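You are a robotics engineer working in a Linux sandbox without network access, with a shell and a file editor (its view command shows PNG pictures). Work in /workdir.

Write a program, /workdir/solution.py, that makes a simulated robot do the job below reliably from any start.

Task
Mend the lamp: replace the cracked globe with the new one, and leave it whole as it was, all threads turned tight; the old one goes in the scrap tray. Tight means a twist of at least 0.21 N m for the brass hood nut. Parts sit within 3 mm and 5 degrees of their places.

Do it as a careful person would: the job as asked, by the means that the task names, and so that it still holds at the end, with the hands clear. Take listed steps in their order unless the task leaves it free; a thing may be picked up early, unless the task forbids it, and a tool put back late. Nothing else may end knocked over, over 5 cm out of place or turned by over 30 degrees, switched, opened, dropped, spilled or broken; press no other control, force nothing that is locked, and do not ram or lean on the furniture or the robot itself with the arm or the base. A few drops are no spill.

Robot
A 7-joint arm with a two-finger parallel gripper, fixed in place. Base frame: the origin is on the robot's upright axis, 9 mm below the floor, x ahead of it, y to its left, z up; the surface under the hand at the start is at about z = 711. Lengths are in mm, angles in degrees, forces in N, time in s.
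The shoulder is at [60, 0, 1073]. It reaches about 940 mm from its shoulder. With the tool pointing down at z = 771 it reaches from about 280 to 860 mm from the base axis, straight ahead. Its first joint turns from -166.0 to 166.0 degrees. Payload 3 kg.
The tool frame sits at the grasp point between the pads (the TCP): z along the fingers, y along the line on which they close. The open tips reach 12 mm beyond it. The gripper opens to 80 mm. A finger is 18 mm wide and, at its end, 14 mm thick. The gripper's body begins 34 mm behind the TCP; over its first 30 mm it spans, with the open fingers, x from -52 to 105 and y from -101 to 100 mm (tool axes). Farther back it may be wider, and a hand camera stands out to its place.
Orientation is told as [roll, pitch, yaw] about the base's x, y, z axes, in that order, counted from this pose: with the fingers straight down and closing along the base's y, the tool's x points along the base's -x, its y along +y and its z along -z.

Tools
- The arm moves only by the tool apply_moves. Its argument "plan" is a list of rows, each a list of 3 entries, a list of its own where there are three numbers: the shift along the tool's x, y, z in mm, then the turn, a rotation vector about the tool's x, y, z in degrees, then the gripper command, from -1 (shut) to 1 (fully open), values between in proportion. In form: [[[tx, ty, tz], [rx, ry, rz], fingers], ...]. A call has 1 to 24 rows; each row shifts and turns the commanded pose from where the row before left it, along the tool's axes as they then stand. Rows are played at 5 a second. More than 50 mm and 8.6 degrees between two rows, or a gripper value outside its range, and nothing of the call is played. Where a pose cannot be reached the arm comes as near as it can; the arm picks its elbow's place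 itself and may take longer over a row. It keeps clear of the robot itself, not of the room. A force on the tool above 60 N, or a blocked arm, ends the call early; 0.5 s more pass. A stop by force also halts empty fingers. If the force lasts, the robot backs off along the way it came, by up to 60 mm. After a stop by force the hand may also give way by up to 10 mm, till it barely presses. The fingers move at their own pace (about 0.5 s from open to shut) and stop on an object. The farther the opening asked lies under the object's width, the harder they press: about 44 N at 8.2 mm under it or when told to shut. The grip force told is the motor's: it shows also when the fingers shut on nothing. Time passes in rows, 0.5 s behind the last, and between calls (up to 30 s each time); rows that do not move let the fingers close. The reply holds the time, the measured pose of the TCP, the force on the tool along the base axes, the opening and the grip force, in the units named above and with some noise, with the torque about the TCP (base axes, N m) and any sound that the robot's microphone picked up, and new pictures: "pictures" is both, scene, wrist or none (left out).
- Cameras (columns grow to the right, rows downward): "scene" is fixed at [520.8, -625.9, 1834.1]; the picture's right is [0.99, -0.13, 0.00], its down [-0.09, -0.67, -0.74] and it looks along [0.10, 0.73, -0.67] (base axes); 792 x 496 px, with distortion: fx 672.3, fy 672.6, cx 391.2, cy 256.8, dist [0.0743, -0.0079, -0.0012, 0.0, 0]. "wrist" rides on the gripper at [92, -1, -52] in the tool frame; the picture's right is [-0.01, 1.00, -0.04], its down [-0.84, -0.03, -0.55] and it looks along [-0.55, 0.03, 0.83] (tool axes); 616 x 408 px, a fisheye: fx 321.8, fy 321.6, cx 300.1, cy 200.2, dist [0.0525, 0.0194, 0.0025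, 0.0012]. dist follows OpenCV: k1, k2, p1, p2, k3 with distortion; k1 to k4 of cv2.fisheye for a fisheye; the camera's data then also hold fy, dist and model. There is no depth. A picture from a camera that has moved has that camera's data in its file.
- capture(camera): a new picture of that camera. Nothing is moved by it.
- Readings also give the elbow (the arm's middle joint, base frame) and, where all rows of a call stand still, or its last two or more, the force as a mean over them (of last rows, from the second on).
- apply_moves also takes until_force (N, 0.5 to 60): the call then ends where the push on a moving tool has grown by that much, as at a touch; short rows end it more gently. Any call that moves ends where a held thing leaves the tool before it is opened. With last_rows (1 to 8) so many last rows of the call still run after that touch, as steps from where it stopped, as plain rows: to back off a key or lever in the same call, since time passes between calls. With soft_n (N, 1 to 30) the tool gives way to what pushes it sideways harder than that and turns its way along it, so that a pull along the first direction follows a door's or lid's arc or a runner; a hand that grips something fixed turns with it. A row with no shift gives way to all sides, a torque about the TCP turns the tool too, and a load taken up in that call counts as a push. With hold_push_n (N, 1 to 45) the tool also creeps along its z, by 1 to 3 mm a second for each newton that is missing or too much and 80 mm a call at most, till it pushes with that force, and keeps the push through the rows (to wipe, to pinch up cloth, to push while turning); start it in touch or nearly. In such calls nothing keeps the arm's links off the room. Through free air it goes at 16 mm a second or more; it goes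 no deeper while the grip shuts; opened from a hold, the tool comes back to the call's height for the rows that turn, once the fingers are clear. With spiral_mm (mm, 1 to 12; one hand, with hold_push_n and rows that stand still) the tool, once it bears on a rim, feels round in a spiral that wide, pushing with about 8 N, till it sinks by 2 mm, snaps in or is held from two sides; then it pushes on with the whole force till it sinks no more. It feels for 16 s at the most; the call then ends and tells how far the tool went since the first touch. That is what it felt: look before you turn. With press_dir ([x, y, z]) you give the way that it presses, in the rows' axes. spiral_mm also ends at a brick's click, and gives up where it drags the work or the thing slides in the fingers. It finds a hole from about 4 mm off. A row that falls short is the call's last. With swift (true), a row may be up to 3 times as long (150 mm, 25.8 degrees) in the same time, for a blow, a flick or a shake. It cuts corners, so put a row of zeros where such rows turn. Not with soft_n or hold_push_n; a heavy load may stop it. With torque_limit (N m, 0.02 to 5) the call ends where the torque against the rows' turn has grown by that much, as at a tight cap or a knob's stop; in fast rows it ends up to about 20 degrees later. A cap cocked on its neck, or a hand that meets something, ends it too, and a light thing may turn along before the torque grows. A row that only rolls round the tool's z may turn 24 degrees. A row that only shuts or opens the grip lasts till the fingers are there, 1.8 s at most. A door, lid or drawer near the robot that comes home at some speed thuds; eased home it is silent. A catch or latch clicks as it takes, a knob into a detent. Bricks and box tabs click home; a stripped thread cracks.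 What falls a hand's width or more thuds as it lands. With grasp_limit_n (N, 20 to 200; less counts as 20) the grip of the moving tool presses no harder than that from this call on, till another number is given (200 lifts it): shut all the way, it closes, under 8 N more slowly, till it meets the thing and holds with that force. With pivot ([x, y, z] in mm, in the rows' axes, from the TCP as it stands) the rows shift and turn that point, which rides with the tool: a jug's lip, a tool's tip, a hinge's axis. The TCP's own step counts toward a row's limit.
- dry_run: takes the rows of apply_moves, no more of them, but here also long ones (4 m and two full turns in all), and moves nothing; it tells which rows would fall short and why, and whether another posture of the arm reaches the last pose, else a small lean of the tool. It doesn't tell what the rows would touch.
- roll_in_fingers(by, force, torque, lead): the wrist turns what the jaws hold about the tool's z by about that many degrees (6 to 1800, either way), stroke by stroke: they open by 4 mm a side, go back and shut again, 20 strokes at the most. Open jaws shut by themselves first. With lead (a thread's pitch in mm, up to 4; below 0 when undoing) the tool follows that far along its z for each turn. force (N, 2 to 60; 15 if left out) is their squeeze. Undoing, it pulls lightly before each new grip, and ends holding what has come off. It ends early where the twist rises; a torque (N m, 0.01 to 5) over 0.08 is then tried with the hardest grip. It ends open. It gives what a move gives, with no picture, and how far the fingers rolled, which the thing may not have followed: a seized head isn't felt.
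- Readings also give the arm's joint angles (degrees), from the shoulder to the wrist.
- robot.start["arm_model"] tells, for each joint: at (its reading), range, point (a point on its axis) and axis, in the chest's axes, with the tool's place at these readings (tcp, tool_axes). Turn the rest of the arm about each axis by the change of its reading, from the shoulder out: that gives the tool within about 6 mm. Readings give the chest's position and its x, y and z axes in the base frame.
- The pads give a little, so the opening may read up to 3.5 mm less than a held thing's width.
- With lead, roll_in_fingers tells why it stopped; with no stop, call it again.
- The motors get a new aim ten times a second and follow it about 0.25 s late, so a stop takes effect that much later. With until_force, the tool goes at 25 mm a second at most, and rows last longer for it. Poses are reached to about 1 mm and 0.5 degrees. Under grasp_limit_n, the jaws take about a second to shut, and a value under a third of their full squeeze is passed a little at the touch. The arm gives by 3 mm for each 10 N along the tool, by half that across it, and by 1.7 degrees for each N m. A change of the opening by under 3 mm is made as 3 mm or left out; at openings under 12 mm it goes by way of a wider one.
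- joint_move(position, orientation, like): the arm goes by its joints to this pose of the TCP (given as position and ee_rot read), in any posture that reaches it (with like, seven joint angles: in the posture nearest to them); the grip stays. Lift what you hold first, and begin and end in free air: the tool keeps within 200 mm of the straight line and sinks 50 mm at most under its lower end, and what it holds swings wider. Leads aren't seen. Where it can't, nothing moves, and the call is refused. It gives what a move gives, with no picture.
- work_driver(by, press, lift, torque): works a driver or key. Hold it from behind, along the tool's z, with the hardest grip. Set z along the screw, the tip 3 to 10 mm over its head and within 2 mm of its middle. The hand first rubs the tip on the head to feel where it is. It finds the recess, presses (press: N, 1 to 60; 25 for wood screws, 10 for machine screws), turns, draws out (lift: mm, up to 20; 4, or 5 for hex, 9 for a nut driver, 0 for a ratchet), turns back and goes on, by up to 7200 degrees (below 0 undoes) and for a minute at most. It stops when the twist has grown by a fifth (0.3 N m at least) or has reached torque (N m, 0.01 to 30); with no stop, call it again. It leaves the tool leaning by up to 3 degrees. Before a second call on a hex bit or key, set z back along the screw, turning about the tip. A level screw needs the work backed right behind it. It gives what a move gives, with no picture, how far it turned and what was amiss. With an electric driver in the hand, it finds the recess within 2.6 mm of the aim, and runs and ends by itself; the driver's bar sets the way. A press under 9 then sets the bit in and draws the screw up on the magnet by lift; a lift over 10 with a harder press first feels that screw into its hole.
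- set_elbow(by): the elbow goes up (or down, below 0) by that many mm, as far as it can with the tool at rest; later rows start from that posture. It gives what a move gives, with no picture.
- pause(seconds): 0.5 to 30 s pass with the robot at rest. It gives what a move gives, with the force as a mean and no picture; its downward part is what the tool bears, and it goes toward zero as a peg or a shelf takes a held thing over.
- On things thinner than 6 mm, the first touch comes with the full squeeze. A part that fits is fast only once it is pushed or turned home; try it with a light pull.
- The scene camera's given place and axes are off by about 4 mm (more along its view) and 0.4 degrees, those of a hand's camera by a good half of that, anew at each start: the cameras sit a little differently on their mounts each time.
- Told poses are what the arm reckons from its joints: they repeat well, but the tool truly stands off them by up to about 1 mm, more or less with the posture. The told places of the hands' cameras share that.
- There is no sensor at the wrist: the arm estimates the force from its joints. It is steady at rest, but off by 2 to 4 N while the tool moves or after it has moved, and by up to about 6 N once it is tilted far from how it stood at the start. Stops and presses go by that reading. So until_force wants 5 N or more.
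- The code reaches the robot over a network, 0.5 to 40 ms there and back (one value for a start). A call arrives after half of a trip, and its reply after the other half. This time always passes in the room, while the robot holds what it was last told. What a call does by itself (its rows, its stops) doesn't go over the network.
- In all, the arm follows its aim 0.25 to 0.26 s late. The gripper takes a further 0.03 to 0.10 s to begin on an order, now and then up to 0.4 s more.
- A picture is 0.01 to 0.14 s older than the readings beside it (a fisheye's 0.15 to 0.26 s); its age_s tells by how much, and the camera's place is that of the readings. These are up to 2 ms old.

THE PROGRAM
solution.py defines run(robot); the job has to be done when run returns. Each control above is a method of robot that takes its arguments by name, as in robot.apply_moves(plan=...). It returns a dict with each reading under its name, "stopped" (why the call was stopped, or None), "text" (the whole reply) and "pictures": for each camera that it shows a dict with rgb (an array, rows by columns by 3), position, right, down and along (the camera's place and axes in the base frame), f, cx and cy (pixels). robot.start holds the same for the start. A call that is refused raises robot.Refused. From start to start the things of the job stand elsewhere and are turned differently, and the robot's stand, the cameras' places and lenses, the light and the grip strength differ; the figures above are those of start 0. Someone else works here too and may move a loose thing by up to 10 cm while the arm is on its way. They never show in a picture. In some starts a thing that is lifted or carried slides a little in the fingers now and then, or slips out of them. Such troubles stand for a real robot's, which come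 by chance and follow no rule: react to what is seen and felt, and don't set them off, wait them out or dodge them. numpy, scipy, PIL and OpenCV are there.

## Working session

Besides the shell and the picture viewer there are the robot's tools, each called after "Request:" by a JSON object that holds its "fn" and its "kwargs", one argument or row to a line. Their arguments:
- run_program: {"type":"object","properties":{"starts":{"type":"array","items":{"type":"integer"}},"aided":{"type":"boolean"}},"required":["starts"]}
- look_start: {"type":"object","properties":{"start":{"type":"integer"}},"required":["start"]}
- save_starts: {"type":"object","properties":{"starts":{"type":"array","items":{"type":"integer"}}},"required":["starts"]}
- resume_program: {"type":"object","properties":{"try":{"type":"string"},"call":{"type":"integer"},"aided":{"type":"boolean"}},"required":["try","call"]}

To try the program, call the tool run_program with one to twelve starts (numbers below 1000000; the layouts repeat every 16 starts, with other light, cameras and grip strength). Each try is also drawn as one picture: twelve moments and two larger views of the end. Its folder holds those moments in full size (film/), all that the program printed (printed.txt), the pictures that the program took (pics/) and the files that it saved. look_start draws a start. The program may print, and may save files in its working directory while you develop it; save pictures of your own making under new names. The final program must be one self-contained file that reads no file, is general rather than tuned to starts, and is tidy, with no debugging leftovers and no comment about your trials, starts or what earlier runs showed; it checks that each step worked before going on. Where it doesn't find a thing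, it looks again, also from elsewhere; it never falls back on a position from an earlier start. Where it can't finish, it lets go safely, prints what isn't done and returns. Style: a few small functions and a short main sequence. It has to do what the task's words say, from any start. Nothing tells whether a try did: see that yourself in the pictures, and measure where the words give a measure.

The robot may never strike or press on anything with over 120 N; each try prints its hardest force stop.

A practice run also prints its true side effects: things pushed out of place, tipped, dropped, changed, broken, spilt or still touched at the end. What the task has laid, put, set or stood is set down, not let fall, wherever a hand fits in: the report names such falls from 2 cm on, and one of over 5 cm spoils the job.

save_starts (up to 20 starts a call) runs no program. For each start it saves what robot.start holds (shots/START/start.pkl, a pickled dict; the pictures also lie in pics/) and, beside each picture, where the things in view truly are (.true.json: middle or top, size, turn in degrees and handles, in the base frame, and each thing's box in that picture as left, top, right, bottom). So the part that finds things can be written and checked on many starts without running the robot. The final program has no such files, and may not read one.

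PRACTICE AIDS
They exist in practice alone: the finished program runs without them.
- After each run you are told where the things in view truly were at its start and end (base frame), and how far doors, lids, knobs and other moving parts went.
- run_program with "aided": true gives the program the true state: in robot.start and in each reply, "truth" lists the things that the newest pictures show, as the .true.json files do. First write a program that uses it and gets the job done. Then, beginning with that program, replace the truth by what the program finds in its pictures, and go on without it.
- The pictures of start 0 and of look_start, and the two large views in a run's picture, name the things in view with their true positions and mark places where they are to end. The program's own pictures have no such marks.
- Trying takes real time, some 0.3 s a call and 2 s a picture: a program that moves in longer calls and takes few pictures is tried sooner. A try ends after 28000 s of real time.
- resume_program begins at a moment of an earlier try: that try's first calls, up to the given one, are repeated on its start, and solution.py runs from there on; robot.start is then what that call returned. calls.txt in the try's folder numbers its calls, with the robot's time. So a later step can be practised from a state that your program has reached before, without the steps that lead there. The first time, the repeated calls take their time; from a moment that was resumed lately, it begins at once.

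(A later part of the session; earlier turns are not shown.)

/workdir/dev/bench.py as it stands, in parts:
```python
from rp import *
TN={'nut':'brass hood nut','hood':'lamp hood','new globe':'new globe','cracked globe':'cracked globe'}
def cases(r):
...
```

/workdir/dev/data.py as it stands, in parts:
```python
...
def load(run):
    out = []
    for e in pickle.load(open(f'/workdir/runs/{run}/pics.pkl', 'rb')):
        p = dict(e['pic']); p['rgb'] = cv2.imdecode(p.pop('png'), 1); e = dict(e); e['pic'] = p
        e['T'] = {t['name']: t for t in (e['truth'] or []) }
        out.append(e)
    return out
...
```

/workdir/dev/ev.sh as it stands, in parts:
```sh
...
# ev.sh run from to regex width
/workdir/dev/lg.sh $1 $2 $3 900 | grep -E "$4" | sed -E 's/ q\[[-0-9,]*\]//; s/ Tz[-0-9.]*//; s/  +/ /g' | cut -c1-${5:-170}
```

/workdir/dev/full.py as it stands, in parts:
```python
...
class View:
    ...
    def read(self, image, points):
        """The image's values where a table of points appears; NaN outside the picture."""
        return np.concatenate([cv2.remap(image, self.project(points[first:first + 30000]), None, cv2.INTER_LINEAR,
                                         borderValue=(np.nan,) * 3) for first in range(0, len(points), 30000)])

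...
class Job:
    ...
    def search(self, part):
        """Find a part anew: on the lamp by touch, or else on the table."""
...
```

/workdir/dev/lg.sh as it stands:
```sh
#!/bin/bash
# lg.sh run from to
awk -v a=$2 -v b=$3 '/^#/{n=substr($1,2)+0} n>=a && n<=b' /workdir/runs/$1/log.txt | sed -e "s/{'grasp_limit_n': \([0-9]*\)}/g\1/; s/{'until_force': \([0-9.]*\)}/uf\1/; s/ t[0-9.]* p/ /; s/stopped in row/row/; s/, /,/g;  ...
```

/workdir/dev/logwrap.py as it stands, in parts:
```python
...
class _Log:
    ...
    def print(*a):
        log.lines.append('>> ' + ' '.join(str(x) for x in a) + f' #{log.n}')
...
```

```bash
cd /workdir/dev && cat rp.py | head -60; cat > nutoff.py <<'EOF'
import sys, glob, pickle, re, numpy as np
for d in sorted(glob.glob('/workdir/runs/'+sys.argv[1]+'*')):
    try: P = pickle.load(open(d+'/pics.pkl','rb'))
    except Exception as e: continue
    if not P[0]['truth']: continue
    T = {t['name']: t for p in P[:2] for t in p['truth']}
    log = open(d+'/log.txt').read().split('\n')
    lam = [l for l in log if l.startswith('   lamp')]
    if not lam: continue
    v = np.array(re.search(r'\[(.*?)\]', lam[-1]).group(1).split(), float)
    nut = [t for n,t in T.items() if 'nut' in n]
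    c = np.array(nut[0].get('centre', nut[0].get('top'))) if nut else np.full(3, np.nan)
    hs = [(i,l) for i,l in enumerate(log) if l.startswith('   high nut')]
    out = ''
    for i,l in hs[:2]:
        m = re.search(r' p\[(.*?)\] \[(.*?)\]', log[i-1])
        p = np.array(m.group(1).split(','), float)
        caught = not any('did not catch' in x for x in log[i:i+8])
        out += f' | tcp-true {np.round(p[:2]-c[:2],1)} high {l.split()[-1]} {"caught" if caught else "MISS"}'
    print(d[-12:], 'true', c, 'est-true', np.round(v[:2]-c[:2],1), out)
EOF
python3 nutoff.py 023; python3 nutoff.py 021; python3 nutoff.py 019; python3 nutoff.py 017
```

```text
import sys,time,pickle,re,glob,os,types; import data; from data import load; import full; from full import *
np.set_printoptions(precision=2,suppress=True,linewidth=200)
L=[]; full.DBG=lambda *a:L.append(a)
def replay(r):
    d=load(r); log=open(f'/workdir/runs/{r}/log.txt').read()
    p=np.array(re.findall(r'   lamp \[([^]]*)\]',log)[-1].split(),float)
    s,_=data.shot(int(r.split('start')[1])%16)
    job=Job(types.SimpleNamespace(start=s,dry_run=lambda plan:{'text':''})); job.set_lamp(p); T={}
    for e in d: e['v']=View(e['pic'],p[5:]*(e['cam']=='wrist')); T={**T,**e['T']}; e['A']=T
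    return job,d
def crop(e,c,R=24,n=128,im=None):
    v=e['v']; c=np.array(c,float); u=v.project(c[None,None])[0,0]; s=R*v.lens['f']/norm(c-v.eye)
    M=np.float32([[2*s/n,0,u[0]-s],[0,2*s/n,u[1]-s]])
    return cv2.warpAffine(e['pic']['rgb'] if im is None else im,M,(n,n),flags=cv2.WARP_INVERSE_MAP|cv2.INTER_CUBIC)
def runs(*pre): return [os.path.basename(x) for p in pre for x in sorted(glob.glob(f'/workdir/runs/{p}_*'))]

def tcp_of(e):
    v=e['v']; cam=np.array([[-0.01,1,-0.04],[-0.84,-0.03,-0.55],[-0.55,0.03,0.83]])
    return v.eye-v.axes@(cam@np.array([92,-1,-52]))
def mapped(r):
    job,d=replay(r); far=[e['v'] for e in d if 'survey' in e['where']][:4]; job.map_table(far); return job,d
def plan_view(job,T,extra=(),S=0.45,N=400):
    im=np.full((N,N,3),255,np.uint8); px=lambda p:(int(N/2-(p[1]-job.base[1])*S),int(N/2-(p[0]-job.base[0])*S))
    for x,y,r,top in job.card: g=int(np.clip(230-(top-job.table)*.7,0,255)); cv2.circle(im,px((x,y)),int(r*S),(g,g,g),-1)
    cv2.circle(im,px(job.base),int(64*S*job.size[0]),(200,0,0),1)
    if job.tray is not None: cv2.polylines(im,[np.array([px(p) for p in job.tray])],True,(0,0,255))
    if 'leaflet' in T:
        t=T['leaflet']; b=cv2.boxPoints((tuple(t['centre'][:2]),tuple(t['size'][:2]),t['yaw'])); cv2.polylines(im,[np.array([px(p) for p in b])],True,(0,160,0))
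    for p in extra: cv2.circle(im,px(p),int(25*S),(255,0,255),1)
    cv2.circle(im,px(job.arm.shoulder),int(800*S),(0,0,0),1)
    return im
023_start128 true [628. 452. 936.] est-true [ 1.  -0.6]  | tcp-true [ 2.9 -0.7] high 5.93 MISS | tcp-true [ 2.6 -0.8] high 5.93 MISS
023_start129 true [630. 358. 960.] est-true [0.6 0.1]  | tcp-true [1.4 0.5] high 5.72 MISS | tcp-true [0.3 0.3] high -0.68 caught
023_start130 true [644. -33. 892.] est-true [ 0.2 -0.1]  | tcp-true [ 0.3 -0.3] high 6.05 MISS | tcp-true [0.  0.2] high 5.85 caught
023_start131 true [667. 341. 942.] est-true [-0.  -0.2]  | tcp-true [-1.6  0.1] high 1.67 caught
023_start132 true [629. 418. 991.] est-true [-0.  0.]  | tcp-true [-0.1  0.1] high 4.56 caught
023_start133 true [ 609.  478. 1054.] est-true [-0.1 -0.1]  | tcp-true [-0.5 -0.3] high 1.71 caught
023_start134 true [662. 340. 857.] est-true [0.8 0.2]  | tcp-true [1.1 1.5] high 4.15 MISS | tcp-true [0.9 0.7] high 4.05 MISS
023_start135 true [ 726. -232.  950.] est-true [-0.5  0.3]  | tcp-true [-0.4  0.4] high 1.35 caught
023_start136 true [384. 376. 871.] est-true [ 0.1 -0.6]  | tcp-true [ 0.  -0.9] high 0.22 caught
023_start137 true [588. 468. 953.] est-true [0.4 0.4]  | tcp-true [0.5 0.2] high 2.17 caught
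023_start138 true [538. 635. 882.] est-true [ 0.2 -0.3]  | tcp-true [ 0.  -0.2] high 0.91 caught
023_start139 true [546. 565. 872.] est-true [-0.5 -1.3]  | tcp-true [-0.1 -0.6] high 4.62 MISS
021_start102 true [662. 340. 857.] est-true [0.4 0.5] 
021_start113 true [630. 358. 960.] est-true [ 0.1 -0.4]  | tcp-true [-0.4  0.3] high 3.81 MISS | tcp-true [-0.9 -0.3] high -0.39 caught
021_start115 true [667. 341. 942.] est-true [ 1.4 -0.3] 
021_start118 true [662. 340. 857.] est-true [-0.3  1.5]  | tcp-true [-0.2  1.6] high 4.4 caught
021_start119 true [ 726. -232.  950.] est-true [-0.4  0.1]  | tcp-true [-0.8  0.7] high 1.29 caught
021_start120 true [384. 376. 871.] est-true [-0.6  0. ] 
021_start121 true [588. 468. 953.] est-true [ 0.6 -0.5] 
021_start122 true [538. 635. 882.] est-true [-0.1  0. ] 
021_start123 true [546. 564. 872.] est-true [-0.1  0.3]  | tcp-true [-0.2  0.6] high 4.22 caught
021_start124 true [ 713.  -20. 1023.] est-true [0.  0.6]  | tcp-true [0.  0.3] high 0.15 caught
021_start125 true [ 451.  445. 1077.] est-true [0.4 0.3]  | tcp-true [0.5 0.6] high 6.04 caught
021_start127 true [685. 370. 902.] est-true [0.4 1.2] 
019_start100 true [629. 418. 991.] est-true [-0.5 -0.1]  | tcp-true [-0.8  0.2] high 0.76 caught
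019_start101 true [ 609.  478. 1054.] est-true [ 0.  -0.4]  | tcp-true [ 0.9 -0.4] high 1.23 caught
019_start102 true [662. 340. 857.] est-true [0.2 0.5] 
019_start104 true [384. 376. 871.] est-true [-0.7 -0.3]  | tcp-true [-0.9 -0.3] high -0.21 caught
019_start105 true [588. 468. 953.] est-true [ 1.2 -0.5] 
019_start106 true [538. 635. 882.] est-true [0.1 0.7]  | tcp-true [-0.2  0.7] high 1.42 caught
019_start108 true [ 713.  -20. 1023.] est-true [-0.8 -0.2] 
019_start110 true [ 395. -557. 1035.] est-true [0.1 0.3] 
019_start111 true [685. 370. 902.] est-true [-0.4  0.1] 
019_start113 true [630. 358. 960.] est-true [ 0.5 -0.2] 
019_start115 true [667. 341. 942.] est-true [ 1.3 -0.4] 
019_start127 true [685. 370. 902.] est-true [0.4 1.2] 
017_start103 true [ 726. -232.  950.] est-true [-0.2  0.4]  | tcp-true [-0.7  0.7] high 1.38 caught
017_start104 true [384. 376. 871.] est-true [-0.8 -0.2] 
017_start105 true [588. 468. 953.] est-true [ 1.1 -0.5] 
017_start107 true [546. 564. 872.] est-true [ 0.6 -0.5]  | tcp-true [-0.5 -0.7] high -0.18 caught
017_start109 true [ 451.  445. 1077.] est-true [-0.1  0.6]  | tcp-true [0.  0.4] high 2.68 caught
017_start112 true [628. 452. 936.] est-true [ 0.5 -0.2]  | tcp-true [-0.7  0. ] high -0.87 caught
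017_start113 true [630. 358. 960.] est-true [ 0.3 -0.3]  | tcp-true [-0.5 -0.2] high 0.48 caught
017_start114 true [644. -33. 892.] est-true [-0.6  1.3]  | tcp-true [-1.   1.4] high 0.03 caught
017_start115 true [667. 341. 942.] est-true [ 1.1 -0.4] 
017_start116 true [629. 418. 991.] est-true [-0.5 -0.1]  | tcp-true [-0.7 -0.2] high -0.34 caught
017_start117 true [ 609.  478. 1054.] est-true [-0.  -1.4]  | tcp-true [ 0.1 -0.9] high 0.31 caught
017_start127 true [685. 370. 902.] est-true [0.5 1.2] 
```

```bash
cd /workdir/dev && for r in 023_start129 023_start130 023_start132 023_start134 023_start139 021_start113 021_start118 021_start123 021_start125; do n=$(grep -n 'high nut' ../runs/$r/log.txt | head -1 | cut -d: -f1); echo "== $r $(head -1 ../runs/$r/log.txt | grep -o 'nut ([^)]*)')"; sed -n "$((n-4)),$((n+5))p" ../runs/$r/log.txt | sed -E "s/^#([0-9]+) [^ ]*>([a-z_]+) /\1 \2 /; s/\{.*\}//; s/ t[0-9.]+ p/ /; s/, /,/g; s/brass hood //; s/ q\[.*//; s/ Tz[-0-9.]*//; s/\/[0-9.]+ / /; s/stopped in//; s/  +/ /g" | cut -c1-130; done
```

```text
== 023_start129 nut ([630, 358, 960], -50, 0)
257 travel [631.9,358.6,1018.4] [-0.2,0.0,171.4] F[-2.6,0.6,-0.7] w23.8 |nut ([633,358,1010],154,1)
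258 touch [631.8,358.8,978.3] [-0.3,0.0,171.9] F[-0.9,0.4,-0.5] w23.8 [' row 17: touch'] |nut ([633,359,970],154,1)
259 lift [631.5,358.6,978.3] [-0.3,0.1,171.9] F[0.0,0.7,4.3] w23.8 |nut ([633,358,970],154,1)
260 touch [631.4,358.5,978.3] [-0.2,-0.1,171.9] F[-0.3,0.3,-0.7] w23.8 
 high nut 5.72
261 lift [631.5,358.6,978.3] [-0.3,0.0,171.9] F[-1.0,-0.1,2.8] w23.8 
262 screw_on [631.8,358.0,976.0] [0.0,0.0,-27.8] F[-1.4,0.5,1.0] w23.8 |nut ([630,359,968],-46,1)
263 lift [631.9,358.1,977.0] [0.0,0.0,-27.9] F[-2.2,0.2,0.7] w23.8 |nut ([630,359,969],-46,1)
264 comes_free [631.7,358.1,981.4] [0.0,0.0,-28.4] F[-1.8,-1.3,0.8] w23.8 |nut ([630,359,973],-46,1)
265 comes_free [631.9,358.2,984.6] [0.0,0.0,-28.4] F[-2.5,-0.1,-0.4] w23.8 |nut ([630,359,976],-46,1)
== 023_start130 nut ([644, -33, 892], -91, 0)
303 travel [644.3,-33.0,951.6] [-0.3,-0.1,136.5] F[0.0,0.4,0.1] w22.7 |nut ([645,-33,943],-87,0)
304 touch [644.4,-33.4,911.0] [0.0,0.0,136.7] F[0.7,0.7,1.6] w22.7 [' row 16: touch'] |nut ([645,-34,902],-87,0)
305 lift [644.4,-33.3,910.9] [0.0,0.0,136.7] F[-1.6,0.7,7.8] w22.7 
306 touch [644.3,-33.3,910.9] [0.0,0.0,136.7] F[0.9,0.4,1.3] w22.7 
 high nut 6.05
307 lift [644.3,-33.3,910.8] [0.0,0.0,136.7] F[-0.4,0.3,5.5] w22.7 
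308 screw_on [644.5,-33.4,908.6] [0.3,-0.1,-62.8] F[1.3,-2.3,0.1] w22.7 |nut ([644,-32,900],73,1)
309 lift [644.3,-33.3,909.6] [0.3,-0.1,-63.2] F[1.0,-1.4,-0.7] w22.7 |nut ([644,-32,901],73,1)
310 comes_free [644.3,-33.3,913.6] [0.3,-0.1,-63.2] F[1.5,-1.1,-0.4] w22.7 |nut ([644,-32,905],73,1)
311 comes_free [644.3,-33.3,917.6] [0.3,-0.1,-63.2] F[1.3,-0.2,-0.5] w22.7 |nut ([644,-32,909],73,1)
== 023_start132 nut ([629, 418, 991], -50, 0)
297 travel [628.7,417.9,1054.6] [0.1,0.0,176.4] F[-0.7,0.8,-0.4] w25.2 |nut ([629,418,1044],149,0)
298 touch [628.9,418.1,1007.2] [0.0,-0.1,176.3] F[-1.0,0.8,0.9] w25.2 [' row 18: touch'] |nut ([629,418,997],150,0)
299 lift [628.9,418.1,1007.2] [0.0,0.0,176.3] F[-2.1,0.1,5.5] w25.2 
300 touch [628.9,418.1,1007.2] [0.1,-0.1,176.3] F[-1.1,0.7,1.0] w25.2 
 high nut 4.56
301 lift [628.9,418.1,1007.2] [0.0,0.0,176.3] F[-1.8,0.1,3.9] w25.2 
302 screw_on [629.4,418.0,1006.6] [0.1,-0.1,-23.9] F[2.7,-0.1,2.4] w25.0 |nut ([629,418,996],-50,0)
303 lift [629.4,418.0,1006.6] [0.1,-0.1,-23.9] F[2.8,0.9,0.6] w25.0 
304 comes_free [629.4,418.0,1006.6] [0.1,-0.1,-23.9] F[4.1,1.8,-6.0] w25.0 
305 comes_free [629.4,418.0,1006.6] [0.1,-0.1,-23.9] F[2.8,1.0,0.8] w25.0 
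== 023_start134 nut ([662, 340, 857], -57, 0)
247 travel [663.1,340.9,914.3] [0.1,-0.1,169.1] F[-0.3,-1.1,0.1] w23.9 |nut ([665,341,908],-55,0)
248 touch [664.0,341.0,873.6] [0.1,-0.1,169.6] F[1.4,-1.0,0.4] w23.9 [' row 17: touch'] |nut ([666,341,867],-55,0)
249 lift [663.9,341.4,873.6] [0.0,-0.1,169.6] F[1.0,-1.5,5.9] w23.9 
250 touch [663.1,341.5,873.6] [0.1,-0.1,169.6] F[2.2,-1.3,-0.3] w23.9 |nut ([665,341,867],-55,0)
 high nut 4.15
251 lift [663.8,341.4,873.6] [0.0,0.0,169.6] F[1.7,-1.7,3.4] w23.9 |nut ([666,341,867],-55,0)
252 screw_on [663.7,339.5,871.4] [0.0,-0.3,-30.3] F[3.5,-2.1,1.1] w23.9 |nut ([662,341,865],105,1)
253 lift [663.8,339.5,871.9] [-0.1,-0.3,-30.3] F[3.9,-2.5,-0.2] w23.9 |nut ([662,341,866],105,1)
254 comes_free [663.1,340.9,875.4] [0.1,-0.2,-30.7] F[0.5,0.2,-1.1] w23.9 |nut ([661,342,869],105,1)
255 comes_free [663.1,341.0,879.3] [0.1,-0.2,-30.6] F[0.3,0.9,-1.4] w23.9 |nut ([661,342,873],105,1)
== 023_start139 nut ([546, 565, 872], -38, 0)
255 travel [546.6,564.3,929.9] [0.1,0.0,-171.2] F[-0.8,0.6,0.3] w20.8 |nut ([548,565,923],165,0)
256 touch [546.4,565.0,889.2] [0.1,0.0,-170.7] F[-0.4,0.1,0.8] w20.8 [' row 17: touch'] |nut ([548,566,882],166,0)
257 lift [546.5,565.1,889.2] [0.1,0.0,-170.8] F[-1.1,-0.9,5.6] w20.8 
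258 touch [545.9,564.4,888.7] [0.1,0.0,-170.8] F[-0.3,0.0,0.1] w20.8 |nut ([547,565,882],166,0)
 high nut 4.62
259 lift [545.8,564.4,888.5] [0.1,0.0,-170.8] F[-1.8,-0.8,3.7] w20.8 |nut ([547,565,881],166,0)
260 screw_on [546.8,564.1,887.0] [0.1,-0.2,-10.3] F[-1.2,-1.6,1.5] w20.8 |nut ([546,565,880],-34,0)
261 lift [546.5,564.1,887.7] [0.0,0.0,-10.7] F[-0.4,-0.3,1.5] w20.8 |nut ([545,565,881],-34,0)
262 comes_free [546.3,564.1,891.4] [0.0,0.0,-10.7] F[-0.6,0.1,1.5] w20.8 |nut ([545,565,884],-34,0)
263 comes_free [546.6,564.3,895.6] [0.0,-0.1,-10.7] F[-0.1,-0.5,1.2] w20.8 |nut ([545,565,888],-34,0)
== 021_start113 nut ([630, 358, 960], -50, 0)
495 travel [630.0,358.2,1018.3] [-0.1,0.2,172.2] F[-1.3,0.2,-2.0] w24.1 |nut ([632,358,1011],-89,0)
496 touch [629.5,358.7,976.4] [-0.2,0.2,172.0] F[-1.3,0.9,0.1] w24.1 [' row 17: touch'] |nut ([631,358,969],-89,0)
497 lift [629.1,358.4,975.9] [-0.1,0.2,172.0] F[-3.5,-0.4,4.7] w24.1 
498 touch [629.6,358.3,976.3] [-0.1,0.1,172.0] F[-3.1,0.9,0.5] w24.1 
 high nut 3.81
499 lift [629.2,357.9,975.7] [-0.2,0.2,172.0] F[-3.1,0.7,2.7] w24.1 
500 screw_on [631.0,357.0,973.8] [-0.2,-0.1,-27.6] F[2.7,-0.2,-0.2] w24.1 |nut ([630,358,967],72,0)
501 lift [631.0,357.0,974.3] [-0.2,-0.2,-27.7] F[2.8,0.3,-2.1] w24.1 |nut ([630,358,967],71,0)
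502 comes_free [629.7,358.8,977.4] [0.2,0.1,-27.5] F[-0.2,1.3,-1.2] w24.1 |nut ([628,360,970],72,0)
503 comes_free [629.4,358.2,982.2] [0.3,0.1,-28.0] F[-0.4,1.0,-1.8] w24.1 |nut ([628,359,975],71,0)
== 021_start118 nut ([662, 340, 857], -57, 0)
396 travel [662.2,341.6,915.0] [0.1,0.1,169.3] F[-2.5,0.9,-1.9] w23.2 |nut ([664,340,907],-36,0)
397 touch [661.9,341.7,874.3] [0.1,0.1,169.2] F[-3.1,-0.5,0.3] w23.2 [' row 16: touch'] |nut ([664,340,866],-36,1)
398 lift [661.9,341.7,874.3] [0.1,0.2,169.2] F[-4.9,-1.6,5.5] w23.2 
399 touch [661.8,341.6,874.2] [0.1,0.1,169.2] F[-3.0,-0.4,0.1] w23.2 |nut ([663,340,866],-36,1)
 high nut 4.4
400 lift [662.0,341.7,874.2] [0.1,0.1,169.2] F[-6.8,-2.0,4.5] w23.2 |nut ([664,340,866],-36,1)
401 screw_on [661.9,341.2,869.8] [-0.1,0.1,-31.0] F[-4.9,-0.3,-7.2] w23.2 |nut ([662,340,861],129,0)
402 lift [661.9,341.2,869.8] [-0.1,0.1,-31.0] F[-4.6,0.9,-9.0] w23.2 
403 comes_free [661.9,341.2,869.8] [-0.1,0.1,-31.0] F[-4.8,0.8,-9.0] w23.2 
404 comes_free [661.9,341.2,869.8] [-0.1,0.1,-31.0] F[-4.7,0.9,-8.9] w23.2 
== 021_start123 nut ([546, 564, 872], -38, 0)
399 travel [546.0,564.8,929.8] [0.2,-0.1,-171.0] F[2.2,0.4,-0.6] w21.6 |nut ([547,565,922],178,0)
400 touch [545.9,564.5,888.7] [0.2,-0.1,-170.6] F[1.0,0.1,0.6] w21.6 [' row 17: touch'] |nut ([547,565,881],178,0)
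401 lift [545.8,564.6,888.7] [0.2,-0.2,-170.6] F[-2.4,-2.2,6.1] w21.6 |nut ([547,565,881],178,1)
402 touch [545.8,564.6,888.7] [0.2,-0.2,-170.6] F[-1.1,-1.0,1.2] w21.6 
 high nut 4.22
403 lift [545.8,564.7,888.7] [0.2,-0.2,-170.6] F[-2.1,-2.2,4.5] w21.6 
404 screw_on [546.9,564.0,884.4] [0.0,-0.1,-10.6] F[1.3,0.3,-5.4] w21.6 |nut ([546,564,876],-22,0)
405 lift [546.9,564.0,884.4] [0.0,-0.1,-10.6] F[2.0,0.1,-8.8] w21.6 
406 comes_free [546.9,564.0,884.4] [0.0,-0.1,-10.6] F[1.9,-0.5,-11.8] w21.6 
407 comes_free [546.9,564.0,884.4] [0.0,-0.1,-10.6] F[0.9,-1.2,-10.5] w21.6 
== 021_start125 nut ([451, 445, 1077], -38, 0)
321 travel [451.3,445.5,1136.7] [-0.3,-0.1,-171.6] F[-0.3,0.9,-1.5] w27.3 |nut ([452,446,1131],59,0)
322 touch [451.1,445.6,1093.8] [-0.3,-0.1,-171.7] F[-0.7,1.5,-0.7] w27.3 [' row 17: touch'] |nut ([452,446,1088],59,0)
323 lift [451.1,445.6,1093.8] [-0.3,-0.1,-171.6] F[-3.7,-0.2,4.7] w27.3 
324 touch [451.5,445.6,1094.1] [-0.3,-0.2,-171.6] F[-2.9,0.8,0.1] w27.3 
 high nut 6.04
325 lift [450.8,445.1,1091.5] [-0.2,-0.3,-171.7] F[-2.4,0.3,-0.8] w27.3 |nut ([452,445,1086],59,1)
326 screw_on [452.1,445.0,1090.2] [-0.1,-0.2,-11.7] F[2.3,-1.5,-7.0] w27.3 |nut ([451,445,1084],-141,0)
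327 lift [452.1,445.0,1090.2] [-0.1,-0.2,-11.7] F[2.6,-0.7,-8.9] w27.3 
328 comes_free [452.1,445.0,1090.2] [-0.2,-0.2,-11.7] F[2.8,-0.4,-10.6] w27.3 
329 comes_free [452.1,445.0,1090.2] [-0.1,-0.2,-11.7] F[2.6,-0.6,-8.9] w27.3 
```

```bash
cd /workdir/dev && cat > inhand.py <<'EOF'
import sys, glob, re, numpy as np
np.set_printoptions(precision=1, suppress=True, linewidth=200)
for pre in sys.argv[1:]:
  res = {}
  for d in sorted(glob.glob('/workdir/runs/'+pre+'*')):
    try: log = open(d+'/log.txt').read().split('\n')
    except: continue
    for name, key in (('nut','brass hood nut'),('hood','lamp hood'),('new globe','new ')):
        idx = [i for i,l in enumerate(log) if l.startswith('   high '+name)]
        if not idx: continue
        i = idx[0]; offs = []
        for l in log[i-7:i]:
            m = re.search(r' p\[(.*?)\] \[(.*?)\]', l); t = re.search(r'\|'+key+r'[a-z ]*\(\[(.*?)\]', l)
            if m and t and ('lift' in l or 'travel' in l or 'rise' in l or 'touch' in l):
                p = np.array(m.group(1).split(','), float); yaw = np.radians(float(m.group(2).split(',')[2])); c = np.array(t.group(1).split(','), float)
                o = (c-p)[:2]; offs.append([-(o[0]*np.cos(yaw)+o[1]*np.sin(yaw)), -o[0]*np.sin(yaw)+o[1]*np.cos(yaw)])
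        if offs: res.setdefault(name, []).append(np.mean(offs,0))
  for n, v in res.items():
    v = np.array(v); print(pre, n, 'x', v[:,0], 'mean', v.mean(0))
EOF
python3 inhand.py 013 014 015 016 017 019 021 023; diff <(sed -n '/def approach/,/def search/p;/def sight/,/def approach/p' full_v017.py) <(sed -n '/def sight/,/def search/p' full.py) | grep '^<'
```

```text
014 nut x [ 0.8 -0.1] mean [ 0.3 -0.1]
014 hood x [0.5 0.2] mean [0.3 0.3]
014 new globe x [ 0.6 -1. ] mean [-0.2  0.1]
017 nut x [ 0.9  0.3 -0.   1.1  0.6  0.5  0.9  0. ] mean [ 0.5 -0.1]
017 hood x [-0.5  0.3  0.8  0.3  1.3 -2.5 -1.2 -1.4] mean [-0.4  0. ]
017 new globe x [-0.4 -1.5 -1.2  0.1 -0.1  0.2 -0.5 -3.4] mean [-0.9  0.1]
019 nut x [ 1.  -0.8  0.8  0.7] mean [ 0.4 -0.1]
019 hood x [-0.  -0.8 -1.1  1.9 -0.1  0.9] mean [ 0.1 -0.2]
019 new globe x [ 1.2  1.6  0.3  1.2 -1.3  0.8] mean [ 0.6 -0.1]
021 nut x [1.6 1.6 0.7 1.1 0.4 1. ] mean [ 1.1 -0. ]
021 hood x [ 0.5 -0.4 -0.7  1.8  0.2  0.4] mean [ 0.3 -0.1]
021 new globe x [-0.5  1.   0.1 -1.9  2.1  0.5  0.7] mean [0.3 0. ]
023 nut x [ 0.6  1.8  0.8  1.4 -0.   0.2  2.1  0.4 -0.1 -0.   0.7  1. ] mean [0.7 0. ]
023 hood x [-0.4  2.1 -0.1 -0.8  0.1 -0.7  1.4 -0.1 -0.8  0.  -0.7  0.4] mean [0.  0.1]
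023 new globe x [-0.5  1.   0.8  0.3 -0.3 -2.1  0.2 -0.5  1.   0.6  0.5 -0.4] mean [0.  0.2]
<         """Come down over a part on the table, fitting its pose on the way; whether it is there to be taken."""
<         for gap in (np.inf, 50):
<             grasp = self.best_grasp(part, [0])
<             self.travel(*grasp, gap=gap)
<             self.arm.grip(80)
<             views.append(self.look())
<             _, part.centre, part.axis = fit_resting(views, part, at(part.centre, self.table))
<             DBG("close", part.name, part.shows(views[-1:], part.centre, part.axis)[0])
<             if part.shows(views[-1:], part.centre, part.axis)[0] < SEEN / 2:
<                 return False
<         return True
```

```bash
cd /workdir/dev && ./lg.sh 023_start139 264 347 250 | sed -E 's/ Tz[-0-9.]*//; s/  +/ /g' | grep -v 'seconds' | cut -c1-200 | awk 'NR<=16 || NR>=45'
```

```text
#264 dry every row is in reach
 choose 10 [441.03 442.46 687.4 ] 49 0.0 1 59
#265 set_down>travel>rise [546.2,563.8,928.7] [-0.1,0.0,-10.7] F[-0.4,-0.4,-1.7] w20.8/62.0 |nut ([545,565,921],-34,0) q[47,44,3,73,-2,62,61]
#266 park>set_down>travel [441.8,443.1,929.1] [0.0,-0.3,49.1] F[0.4,-0.7,-0.6] w20.8/62.0 |nut ([441,443,922],25,0) q[35,16,14,119,-5,44,4]
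#267 park>set_down>travel [441.7,443.3,771.3] [0.0,0.0,49.1] F[-0.7,0.8,0.1] w20.8/62.0 |nut ([441,443,764],25,0) q[38,35,10,117,-12,27,8]
#268 park>set_down>touch uf6 [442.2,443.2,700.2] [0.0,0.0,49.1] F[-0.4,-1.3,0.8] w20.8/62.0 |nut ([442,443,693],25,0) q[40,45,7,113,-14,21,10]
#269 park>set_down>touch uf6 [442.0,443.1,684.9] [0.0,0.0,49.1] F[-0.8,-0.8,2.2] w20.8/61.6 ['stops so far: 1,the hardest at 60 N','row 7: the force on the tool passed its limit at 60 N (the readings 
#270 set_down>touch>lift [442.1,443.3,684.9] [0.0,0.0,49.1] F[-1.7,-2.8,7.5] w20.8/61.6 ['stops so far: 1,the hardest at 60 N'] |nut ([442,443,678],25,0) q[40,48,7,112,-14,20,10]
#271 park>set_down>touch [442.1,443.2,684.9] [0.0,0.0,49.1] F[-0.5,-0.7,1.5] w20.8/61.6 ['stops so far: 1,the hardest at 60 N'] q[40,48,7,112,-14,20,10]
#272 set_down>let_go>grip g200 [442.1,443.2,685.0] [0.0,0.0,49.1] F[-0.5,-0.8,1.2] w42.9/0.0 ['stops so far: 1,the hardest at 60 N'] |nut ([434,449,678],26,4) q[40,48,7,112,-14,20,10]
#273 set_down>let_go>lift [442.2,443.3,734.2] [0.0,0.0,49.0] F[-0.7,-0.4,0.4] w42.9/0.1 ['stops so far: 1,the hardest at 60 N'] |nut ([434,450,726],26,3) q[39,41,8,115,-13,24,9]
#274 park>sight>grip g200 [441.8,443.0,734.4] [0.0,0.1,49.0] F[-1.1,-0.6,0.1] w79.9/0.0 ['stops so far: 1,the hardest at 60 N'] |nut ([376,474,678],116,180) q[39,40,8,115,-13,24,9]
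#276 park>sight>look pic20
 fit nut [399.91 466.98 681.61] [ 0.79 -0.61 0. ] [-0.1 -0.04 -0.28 -0.19 -0.25 -0.23] -0.02
 close nut -0.02
>> Trying the nut again: it does not show where it was set down. #276
#302 approach>sight>grip g200 [352.5,407.4,929.4] [0.0,0.1,69.7] F[-0.1,0.5,1.2] w79.9/0.1 ['stops so far: 1,the hardest at 60 N'] q[34,4,19,136,-2,39,-13]
#304 approach>sight>look pic25
 fit nut [376.33 472.63 678.11] [ 0. -0. -1.] [0.56 0.51 0.72 0.51 0.66 0.66] 0.84
 close nut 0.84
#305 dry every row is in reach
 choose 249 [376.33 472.63 685.4 ] 64 0.0 1 47
#306 search>approach>travel [377.8,474.7,929.3] [0.0,0.2,64.0] F[0.1,-1.8,0.6] w79.9/0.1 ['stops so far: 1,the hardest at 60 N'] q[37,15,18,121,-7,44,-2]
#307 search>approach>travel [377.2,473.9,734.3] [0.1,-0.1,64.1] F[-1.0,-0.3,1.1] w79.9/0.1 ['stops so far: 1,the hardest at 60 N'] q[44,39,9,118,-16,22,3]
#308 approach>sight>grip g200 [377.3,473.8,734.6] [0.1,-0.1,64.0] F[-1.0,-0.3,1.1] w79.9/0.1 ['stops so far: 1,the hardest at 60 N'] q[44,39,9,118,-16,22,3]
#310 approach>sight>look pic26
 fit nut [376.45 473.5 678.11] [ 0. 0. -1.] [0.55 0.53 0.73 0.53 0.68 0.68] 0.87
 close nut 0.9
#311 dry every row is in reach
 choose 202 [376.45 473.5 688.4 ] 220 -55.0 1 50
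#312 take>travel>rise [377.4,474.0,928.9] [0.1,-0.1,64.0] F[-1.7,-0.5,-0.6] w79.9/0.1 ['stops so far: 1,the hardest at 60 N'] q[38,15,17,122,-6,43,-3]
#313 <lambda>>take>travel [378.1,474.3,929.6] [-18.9,46.1,-165.4] F[0.2,0.8,1.5] w79.9/0.1 ['stops so far: 1,the hardest at 60 N'] q[45,11,7,129,-131,14,-22]
#314 <lambda>>take>travel [377.3,474.4,929.5] [0.1,55.0,-139.9] F[0.1,-0.6,0.3] w79.9/0.1 ['stops so far: 1,the hardest at 60 N'] q[47,11,8,132,-140,21,-29]
#315 <lambda>>take>travel [378.1,474.8,738.7] [-0.1,55.1,-140.1] F[0.8,-0.6,0.7] w79.9/0.1 ['stops so far: 1,the hardest at 60 N'] q[48,38,8,125,-155,41,-14]
#316 <lambda>>take>grip g200 [377.9,474.4,738.1] [0.0,55.0,-140.1] F[0.3,0.1,1.1] w42.9/0.0 ['stops so far: 1,the hardest at 60 N'] q[48,38,8,125,-155,41,-14]
#317 <lambda>>take uf12 [378.0,474.3,687.9] [-0.1,55.0,-140.1] F[-0.7,1.3,1.7] w42.9/0.0 ['stops so far: 1,the hardest at 60 N'] q[50,46,7,121,-156,44,-12]
#318 take>grasp>grip g200 [378.0,474.3,688.1] [-0.1,55.0,-140.1] F[-0.5,1.4,1.7] w20.8/62.1 ['stops so far: 1,the hardest at 60 N'] |nut ([377,474,678],115,180) q[50,46,7,121,-156,44,-12]
#319 <lambda>>take>lift [377.5,474.6,728.6] [-0.1,55.0,-140.1] F[-2.2,-1.1,1.4] w20.8/61.8 ['stops so far: 1,the hardest at 60 N'] |nut ([376,474,718],115,180) q[50,39,8,124,-155,41,-13]
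#320 dry every row is in reach
 choose 186 [373.86 356.62 687.4 ] 79 30.0 2 49
#321 set_down>travel>rise [377.3,474.0,928.9] [-0.1,54.9,-140.1] F[0.4,0.3,-0.6] w20.8/61.8 ['stops so far: 1,the hardest at 60 N'] |nut ([376,474,919],115,180) q[48,11,6,132,-140,21,-29]
#322 park>set_down>travel [374.6,358.0,929.2] [-0.2,-29.9,79.6] F[0.0,-1.9,-0.5] w20.8/61.9 ['stops so far: 1,the hardest at 60 N'] |nut ([377,368,930],-11,95) q[17,13,15,129,-131,-24,89]
#323 park>set_down>travel [374.7,357.8,772.3] [0.2,-29.9,79.0] F[-0.2,-0.3,1.1] w20.8/62.1 ['stops so far: 1,the hardest at 60 N'] |nut ([377,368,773],-12,95) q[-13,46,42,130,-130,3,66]
#324 park>set_down>touch uf6 [375.1,357.4,700.2] [0.2,-29.9,79.0] F[-1.2,-0.1,2.5] w20.8/61.5 ['stops so far: 1,the hardest at 60 N'] |nut ([377,368,701],-12,95) q[-13,60,41,124,-139,10,66]
#325 park>set_down>touch uf6 [374.8,356.8,685.3] [0.1,-29.9,79.0] F[-0.6,0.2,1.8] w20.8/62.1 ['stops so far: 1,the hardest at 60 N','row 7: touch'] |nut ([377,367,686],-12,95) q[-13,63,40,123,-141,10,
#326 set_down>touch>lift [374.7,356.9,685.3] [0.0,-30.0,79.2] F[-0.9,-0.2,10.1] w20.8/61.9 ['stops so far: 1,the hardest at 60 N'] |nut ([377,367,685],-12,95) q[-13,63,40,123,-141,11,67]
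#327 park>set_down>touch [374.8,356.9,685.3] [0.2,-29.9,79.1] F[-0.5,0.9,2.0] w20.8/62.0 ['stops so far: 1,the hardest at 60 N'] |nut ([377,367,686],-12,95) q[-13,63,40,123,-141,10,67]
#328 set_down>let_go>grip g200 [374.8,356.9,685.4] [0.1,-29.9,79.1] F[-0.4,0.7,1.6] w42.9/0.2 ['stops so far: 1,the hardest at 60 N'] |nut ([378,366,681],-16,86) q[-13,63,40,123,-141,10,67]
#329 set_down>let_go>lift [374.4,357.2,735.3] [0.1,-29.9,79.1] F[-0.2,-0.9,0.5] w42.9/0.0 ['stops so far: 1,the hardest at 60 N'] q[-14,54,42,127,-135,7,66]
#330 dry every row is in reach
 choose 160 [375.77 366.69 688.4 ] 79 0.0 1 116
#331 approach>travel>rise [374.5,358.1,930.5] [0.2,-30.0,79.0] F[-1.0,0.5,-0.3] w42.9/0.0 ['stops so far: 1,the hardest at 60 N'] q[22,12,9,130,-128,-25,87]
#332 take>approach>travel [370.2,332.4,928.9] [-0.2,-17.7,78.9] F[0.5,0.1,0.6] w42.9/0.1 ['out of reach,approached as far as the arm can: row 2 (row 2: joint 6,7 at its end (1 is at the shoulder); sho
>> Trying the nut again: the arm stopped: out of reach. #332
#333 <lambda>>grip g200 [369.8,332.9,928.7] [-0.3,-17.5,79.1] F[-0.3,-0.3,1.2] w42.9/0.1 ['stops so far: 1,the hardest at 60 N'] q[44,14,-6,122,-155,-32,119]
#334 search>feel>travel [372.2,335.3,927.7] [-0.3,-17.5,78.6] F[-1.6,-0.2,0.6] w42.9/0.1 ['out of reach,approached as far as the arm can: row 1 (row 1: joint 6,7 at its end (1 is at the shoulder); sho
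>> Trying the nut again: the arm stopped: out of reach. #334
#335 <lambda>>grip g200 [372.0,335.4,927.6] [-0.3,-17.5,78.6] F[-1.6,-0.2,0.6] w42.9/0.1 ['stops so far: 1,the hardest at 60 N'] q[45,14,-8,121,-155,-32,119]
#336 feel>travel>rise [370.9,335.0,926.4] [-0.3,-17.5,78.6] F[-1.3,-0.4,0.4] w42.9/0.1 ['out of reach,approached as far as the arm can: row 1 (row 1: joint 6,7 at its end (1 is at the shoulder); short
>> Trying the nut again: the arm stopped: out of reach. #336
#337 <lambda>>grip g200 [371.0,335.0,926.4] [-0.3,-17.5,78.6] F[-1.3,-0.6,0.5] w42.9/0.0 ['stops so far: 1,the hardest at 60 N'] q[45,14,-8,121,-155,-32,119]
#338 feel>travel>rise [370.7,335.0,925.5] [-0.6,-17.1,78.7] F[-1.3,-0.8,0.9] w42.9/0.0 ['out of reach,approached as far as the arm can: row 1 (row 1: joint 6,7 at its end (1 is at the shoulder); short
>> Trying the nut again: the arm stopped: out of reach. #338
#339 <lambda>>grip g200 [370.7,334.9,925.6] [-0.6,-17.1,78.7] F[-1.3,-0.9,0.9] w42.9/0.1 ['stops so far: 1,the hardest at 60 N'] q[48,14,-10,121,-154,-32,119]
#340 feel>travel>rise [370.7,334.9,925.6] [-0.6,-17.1,78.7] F[-1.3,-0.9,0.8] w42.9/0.1 ['out of reach,approached as far as the arm can: row 1 (row 1: joint 6,7 at its end (1 is at the shoulder); short
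>> Trying the nut again: the arm stopped: out of reach. #340
#341 <lambda>>grip g200 [370.7,334.9,925.6] [-0.6,-17.1,78.7] F[-1.3,-0.8,0.9] w42.9/0.2 ['stops so far: 1,the hardest at 60 N'] q[48,14,-10,121,-154,-32,119]
#342 feel>travel>rise [370.3,333.7,924.8] [-0.9,-16.8,78.8] F[-1.9,0.1,0.8] w42.9/0.1 ['out of reach,approached as far as the arm can: row 1 (row 1: joint 6,7 at its end (1 is at the shoulder); short 
>> Trying the nut again: the arm stopped: out of reach. #342
#343 <lambda>>grip g200 [370.3,333.7,924.8] [-0.9,-16.8,78.8] F[-1.8,0.2,0.8] w42.9/0.0 ['stops so far: 1,the hardest at 60 N'] q[50,14,-12,121,-154,-32,119]
#344 feel>travel>rise [370.2,333.9,923.6] [-0.9,-16.8,78.8] F[-1.8,0.0,0.6] w42.9/0.0 ['out of reach,approached as far as the arm can: row 1 (row 1: joint 6,7 at its end (1 is at the shoulder); short 
>> Trying the nut again: the arm stopped: out of reach. #344
#345 <lambda>>grip g200 [370.1,333.9,923.7] [-0.9,-16.8,78.8] F[-1.8,-0.1,0.6] w42.9/0.0 ['stops so far: 1,the hardest at 60 N'] q[50,15,-12,121,-154,-32,119]
>> Stopped,because the nut could not be put in its place. Not done: screw the nut tight. #345
#346 stand_back>grip g200 [370.1,333.9,923.7] [-0.9,-16.8,78.8] F[-1.8,-0.1,0.7] w63.0/0.1 ['stops so far: 1,the hardest at 60 N'] q[50,15,-12,121,-154,-32,119]
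#347 stand_back [369.0,333.3,925.8] [-0.9,-16.8,78.8] F[-1.2,0.8,0.6] w63.0/0.1 ['out of reach,approached as far as the arm can: row 1 (row 1: joint 6,7 at its end (1 is at the shoulder); short by 29.
```

```bash
cd /workdir/runs && grep -h '^#269' 023_start139/log.txt | cut -c1-600; grep -n '^ *269' 023_start139/calls.txt | cut -c1-400; echo; for d in $(ls -d 0*); do if grep -q 'passed its limit' $d/log.txt 2>/dev/null; then echo $d; grep 'passed its limit' $d/log.txt | head -2 | cut -c1-140; fi; done; grep -h 'uf6\|until_force' 023_start13*/log.txt | grep -c 'touch'"'"; python3 - <<'EOF'
import pickle
s=pickle.load(open('/workdir/shots/0/start.pkl','rb')); print(s['arm_model']['range'])
EOF
```

```text
#269 park>set_down>touch {'until_force': 6} t411.2 p[442.0, 443.1, 684.9] [0.0, 0.0, 49.1] F[-0.8, -0.8, 2.2] Tz-0.05 w20.8/61.6 ['stops so far: 1, the hardest at 60 N', 'stopped in row 7: the force on the tool passed its limit at 60 N (the readings are from after the stop)'] |brass hood nut ([441, 443, 678], 25, 0) q[40, 48, 7, 112, -14, 20, 10]
269:269 411.2 s apply_moves

008_start15
#100 move  t328.1 p[763.0, 263.5, 828.6] [-5.4, 44.6, 146.4] F[0.2, 0.1, 0.0] Tz-0.11 w80.0/0.0 ['stops so far: 1, the hardest at 60 N', 'st
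012_start11
#81 move  t215.6 p[564.8, 554.0, 885.1] [0.8, 3.0, 175.8] F[8.2, 1.5, -3.6] Tz-0.03 w0.2/1.2 ['stops so far: 1, the hardest at 63 N', 'stopp
#95 move  t255.5 p[526.7, 573.3, 886.7] [0.1, -3.1, 179.7] F[-6.2, -2.2, 1.7] Tz-0.2 w0.2/1.2 ['stops so far: 2, the hardest at 63 N', 'stop
012_start12
#38 move  t107.1 p[718.8, -26.8, 1032.0] [-0.3, 0.8, 126.6] F[8.2, -2.0, 0.9] Tz-0.1 w24.4/63.2 ['stops so far: 1, the hardest at 60 N', 'st
#45 move  t125.4 p[718.7, -26.6, 1034.9] [-0.3, 1.1, 127.9] F[4.7, 0.0, 0.1] Tz0.09 w24.7/62.7 ['stops so far: 2, the hardest at 64 N', 'sto
012_start8
#27 stroke  t74.0 p[373.2, 376.3, 878.4] [0.0, -0.7, 178.7] F[-7.1, -3.5, 5.0] Tz-0.05 w23.8/33.2 ['stops so far: 1, the hardest at 60 N', '
#45 move  t122.3 p[373.7, 376.1, 884.4] [0.4, -0.6, 179.5] F[-6.4, -3.1, 3.3] Tz-0.1 w23.8/32.6 ['stops so far: 2, the hardest at 62 N', 'st
019_start106
#405 seat>lower_onto_lamp>feel_for_hole {'hold_push_n': 8, 'spiral_mm': 4} t572.9 p[539.4, 637.4, 880.4] [0.0, 2.0, 53.0] F[-3.8, -4.7, 0.0]
023_start139
#269 park>set_down>touch {'until_force': 6} t411.2 p[442.0, 443.1, 684.9] [0.0, 0.0, 49.1] F[-0.8, -0.8, 2.2] Tz-0.05 w20.8/61.6 ['stops so 
128
[[-164.0, 164.0], [-99.0, 99.0], [-164.0, 164.0], [6.0, 174.0], [-164.0, 164.0], [-33.0, 179.0], [-209.0, 119.0]]
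```

```bash
cd /workdir/dev && cat > inhand2.py <<'EOF'
import sys, glob, re, numpy as np
np.set_printoptions(precision=1, suppress=True, linewidth=250)
res = {}
def pose(l):
    m = re.search(r' p\[(.*?)\] \[(.*?)\]', l)
    return np.array(m.group(1).split(','), float), np.radians(float(m.group(2).split(',')[2]))
tx = lambda o, yaw: -(o[0]*np.cos(yaw)+o[1]*np.sin(yaw))
for pre in sys.argv[1:]:
  for d in sorted(glob.glob('/workdir/runs/'+pre+'*')):
    try: log = open(d+'/log.txt').read().split('\n')
    except: continue
    lam = [l for l in log if l.startswith('   lamp')]
    if not lam: continue
    v = np.array(re.search(r'\[(.*?)\]', lam[-1]).group(1).split(), float)
    for name, key in (('nut','brass hood nut'),('hood','lamp hood'),('new globe','new ')):
        idx = [i for i,l in enumerate(log) if l.startswith('   high '+name)]
        if not idx: continue
        i = idx[0]; offs = []
        for l in log[i-7:i]:
            t = re.search(r'\|'+key+r'[a-z ]*\(\[(.*?)\]', l)
            if ' p[' in l and t and ('lift' in l or 'travel' in l or 'rise' in l):
                p, yaw = pose(l); offs.append(tx(np.array(t.group(1).split(','), float)-p, yaw))
        g = [l for l in log[:i] if 'take>grasp>grip' in l][-1]; p, yaw = pose(g)
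        f = [l for l in log[:i] if l.startswith('   fit '+name)][-1]; f = np.array(re.search(r'\[(.*?)\]', f).group(1).split(), float)
        q, yq = pose([l for l in log[:i] if 'until_force' in l][-1]); b = np.arctan2(v[1], v[0]-60)
        if offs: res.setdefault(name, []).append([np.mean(offs), tx(f-p, yaw), np.mean(offs)-tx(f-p, yaw), -tx(q-v[:3], b)])
for n, v in res.items():
    v = np.array(v); print(n, len(v), 'inhand, arm part, vision part, radial err at lamp: mean', v.mean(0).round(2).tolist(), 'sd', v.std(0).round(2).tolist()); print(v.T)
EOF
python3 inhand2.py 017 019 021 023
```

```text
nut 27 inhand, arm part, vision part, radial err at lamp: mean [0.69, 0.44, 0.26, 0.1] sd [0.65, 0.6, 0.5, 0.65]
[[ 0.8  0.4  0.1  0.9  0.   0.9 -0.8  0.7  0.9  1.6  1.4  0.6  1.1  0.5  1.   0.7  2.   0.8  1.2 -0.1  0.1  2.2  0.3 -0.1  0.2  0.9  0.6]
 [ 0.2  1.7 -0.2  0.7 -0.3  0.9 -0.9  0.1  0.3  1.3  0.7 -0.3  0.7  0.6  1.1  1.2  1.1  0.8  0.5  0.  -0.6  1.1  0.2  0.1  0.3  0.2  0.6]
 [ 0.7 -1.3  0.3  0.2  0.4  0.   0.1  0.6  0.6  0.3  0.7  0.9  0.3 -0.1 -0.1 -0.5  0.9 -0.   0.7 -0.1  0.7  1.1  0.1 -0.3 -0.1  0.7  0. ]
 [-0.6 -0.6 -0.4 -0.3  0.4 -0.2  0.6 -0.2 -0.1  0.1  0.3 -0.6  0.1 -0.   0.   1.2  1.4  0.3 -1.2  0.  -0.3  1.4  0.1 -0.3 -0.1 -0.   1.6]]
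hood 30 inhand, arm part, vision part, radial err at lamp: mean [0.03, 0.47, -0.44, 0.41] sd [0.92, 0.78, 0.53, 0.76]
[[-0.5  0.1  0.7  0.3 -1.1 -1.2 -0.1 -0.9 -1.2  1.8 -0.4  0.9  0.5 -0.5 -0.7  1.8 -0.   0.8 -0.3  2.4  0.  -1.   0.1 -0.7  1.4 -0.1 -0.8  0.2 -0.7  0.3]
 [ 0.   1.9  1.2  0.1 -0.  -0.4  0.7 -0.6 -0.4  1.3  0.7  0.9  1.   0.5 -0.3  2.4  0.5  1.2 -0.2  1.9 -0.3 -0.3  0.2 -0.3  0.9  0.2 -0.1 -0.   0.1  1.3]
 [-0.5 -1.8 -0.4  0.3 -1.1 -0.9 -0.8 -0.3 -0.8  0.5 -1.1  0.  -0.6 -1.  -0.4 -0.6 -0.5 -0.4 -0.1  0.5  0.3 -0.7 -0.1 -0.4  0.4 -0.2 -0.7  0.2 -0.8 -1. ]
 [-0.   0.6  0.9  0.4  0.1 -0.3  1.3 -0.6 -1.2  1.   0.7  1.7  0.7  0.8 -0.4  2.2  0.7  0.9 -0.3  1.1 -0.5 -0.2  0.5 -0.7  0.8  0.3 -0.3  0.5  0.1  1.4]]
new globe 32 inhand, arm part, vision part, radial err at lamp: mean [-0.07, 0.03, -0.09, 0.62] sd [1.46, 0.92, 1.06, 0.76]
[[-0.4 -1.7 -1.4  0.2 -0.1  0.6 -0.5 -5.2  1.2  1.8  0.4  1.2  1.1 -0.5  0.8  0.4 -1.9  2.2  0.3  0.5 -0.7  1.   0.8  0.4 -0.4 -3.7  0.3 -0.6  1.   0.5  0.5 -0.3]
 [-0.7  0.4 -0.6 -0.7 -0.9  0.1 -0.4 -0.9  1.5  1.3  0.5  0.8  0.5 -0.2  1.  -0.3 -2.6  2.5  0.3  0.6 -0.7 -0.1 -0.   0.7 -0.5 -1.3  0.2 -1.   0.7  0.2  0.3  0.1]
 [ 0.3 -2.1 -0.8  0.8  0.8  0.6 -0.1 -4.3 -0.3  0.5 -0.1  0.5  0.6 -0.3 -0.2  0.8  0.7 -0.3 -0.1 -0.   0.   1.1  0.8 -0.3  0.1 -2.5  0.2  0.4  0.3  0.3  0.2 -0.4]
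 [ 0.4  0.4  0.3  0.5  0.3  0.4  0.5  0.6  3.1  1.7  0.1  0.6  0.   0.   0.6 -0.2 -1.3  2.1  1.2  0.9 -0.1  0.9  1.   0.6  0.5 -0.2  0.6  0.6  1.7  0.1  0.5  1.2]]
```

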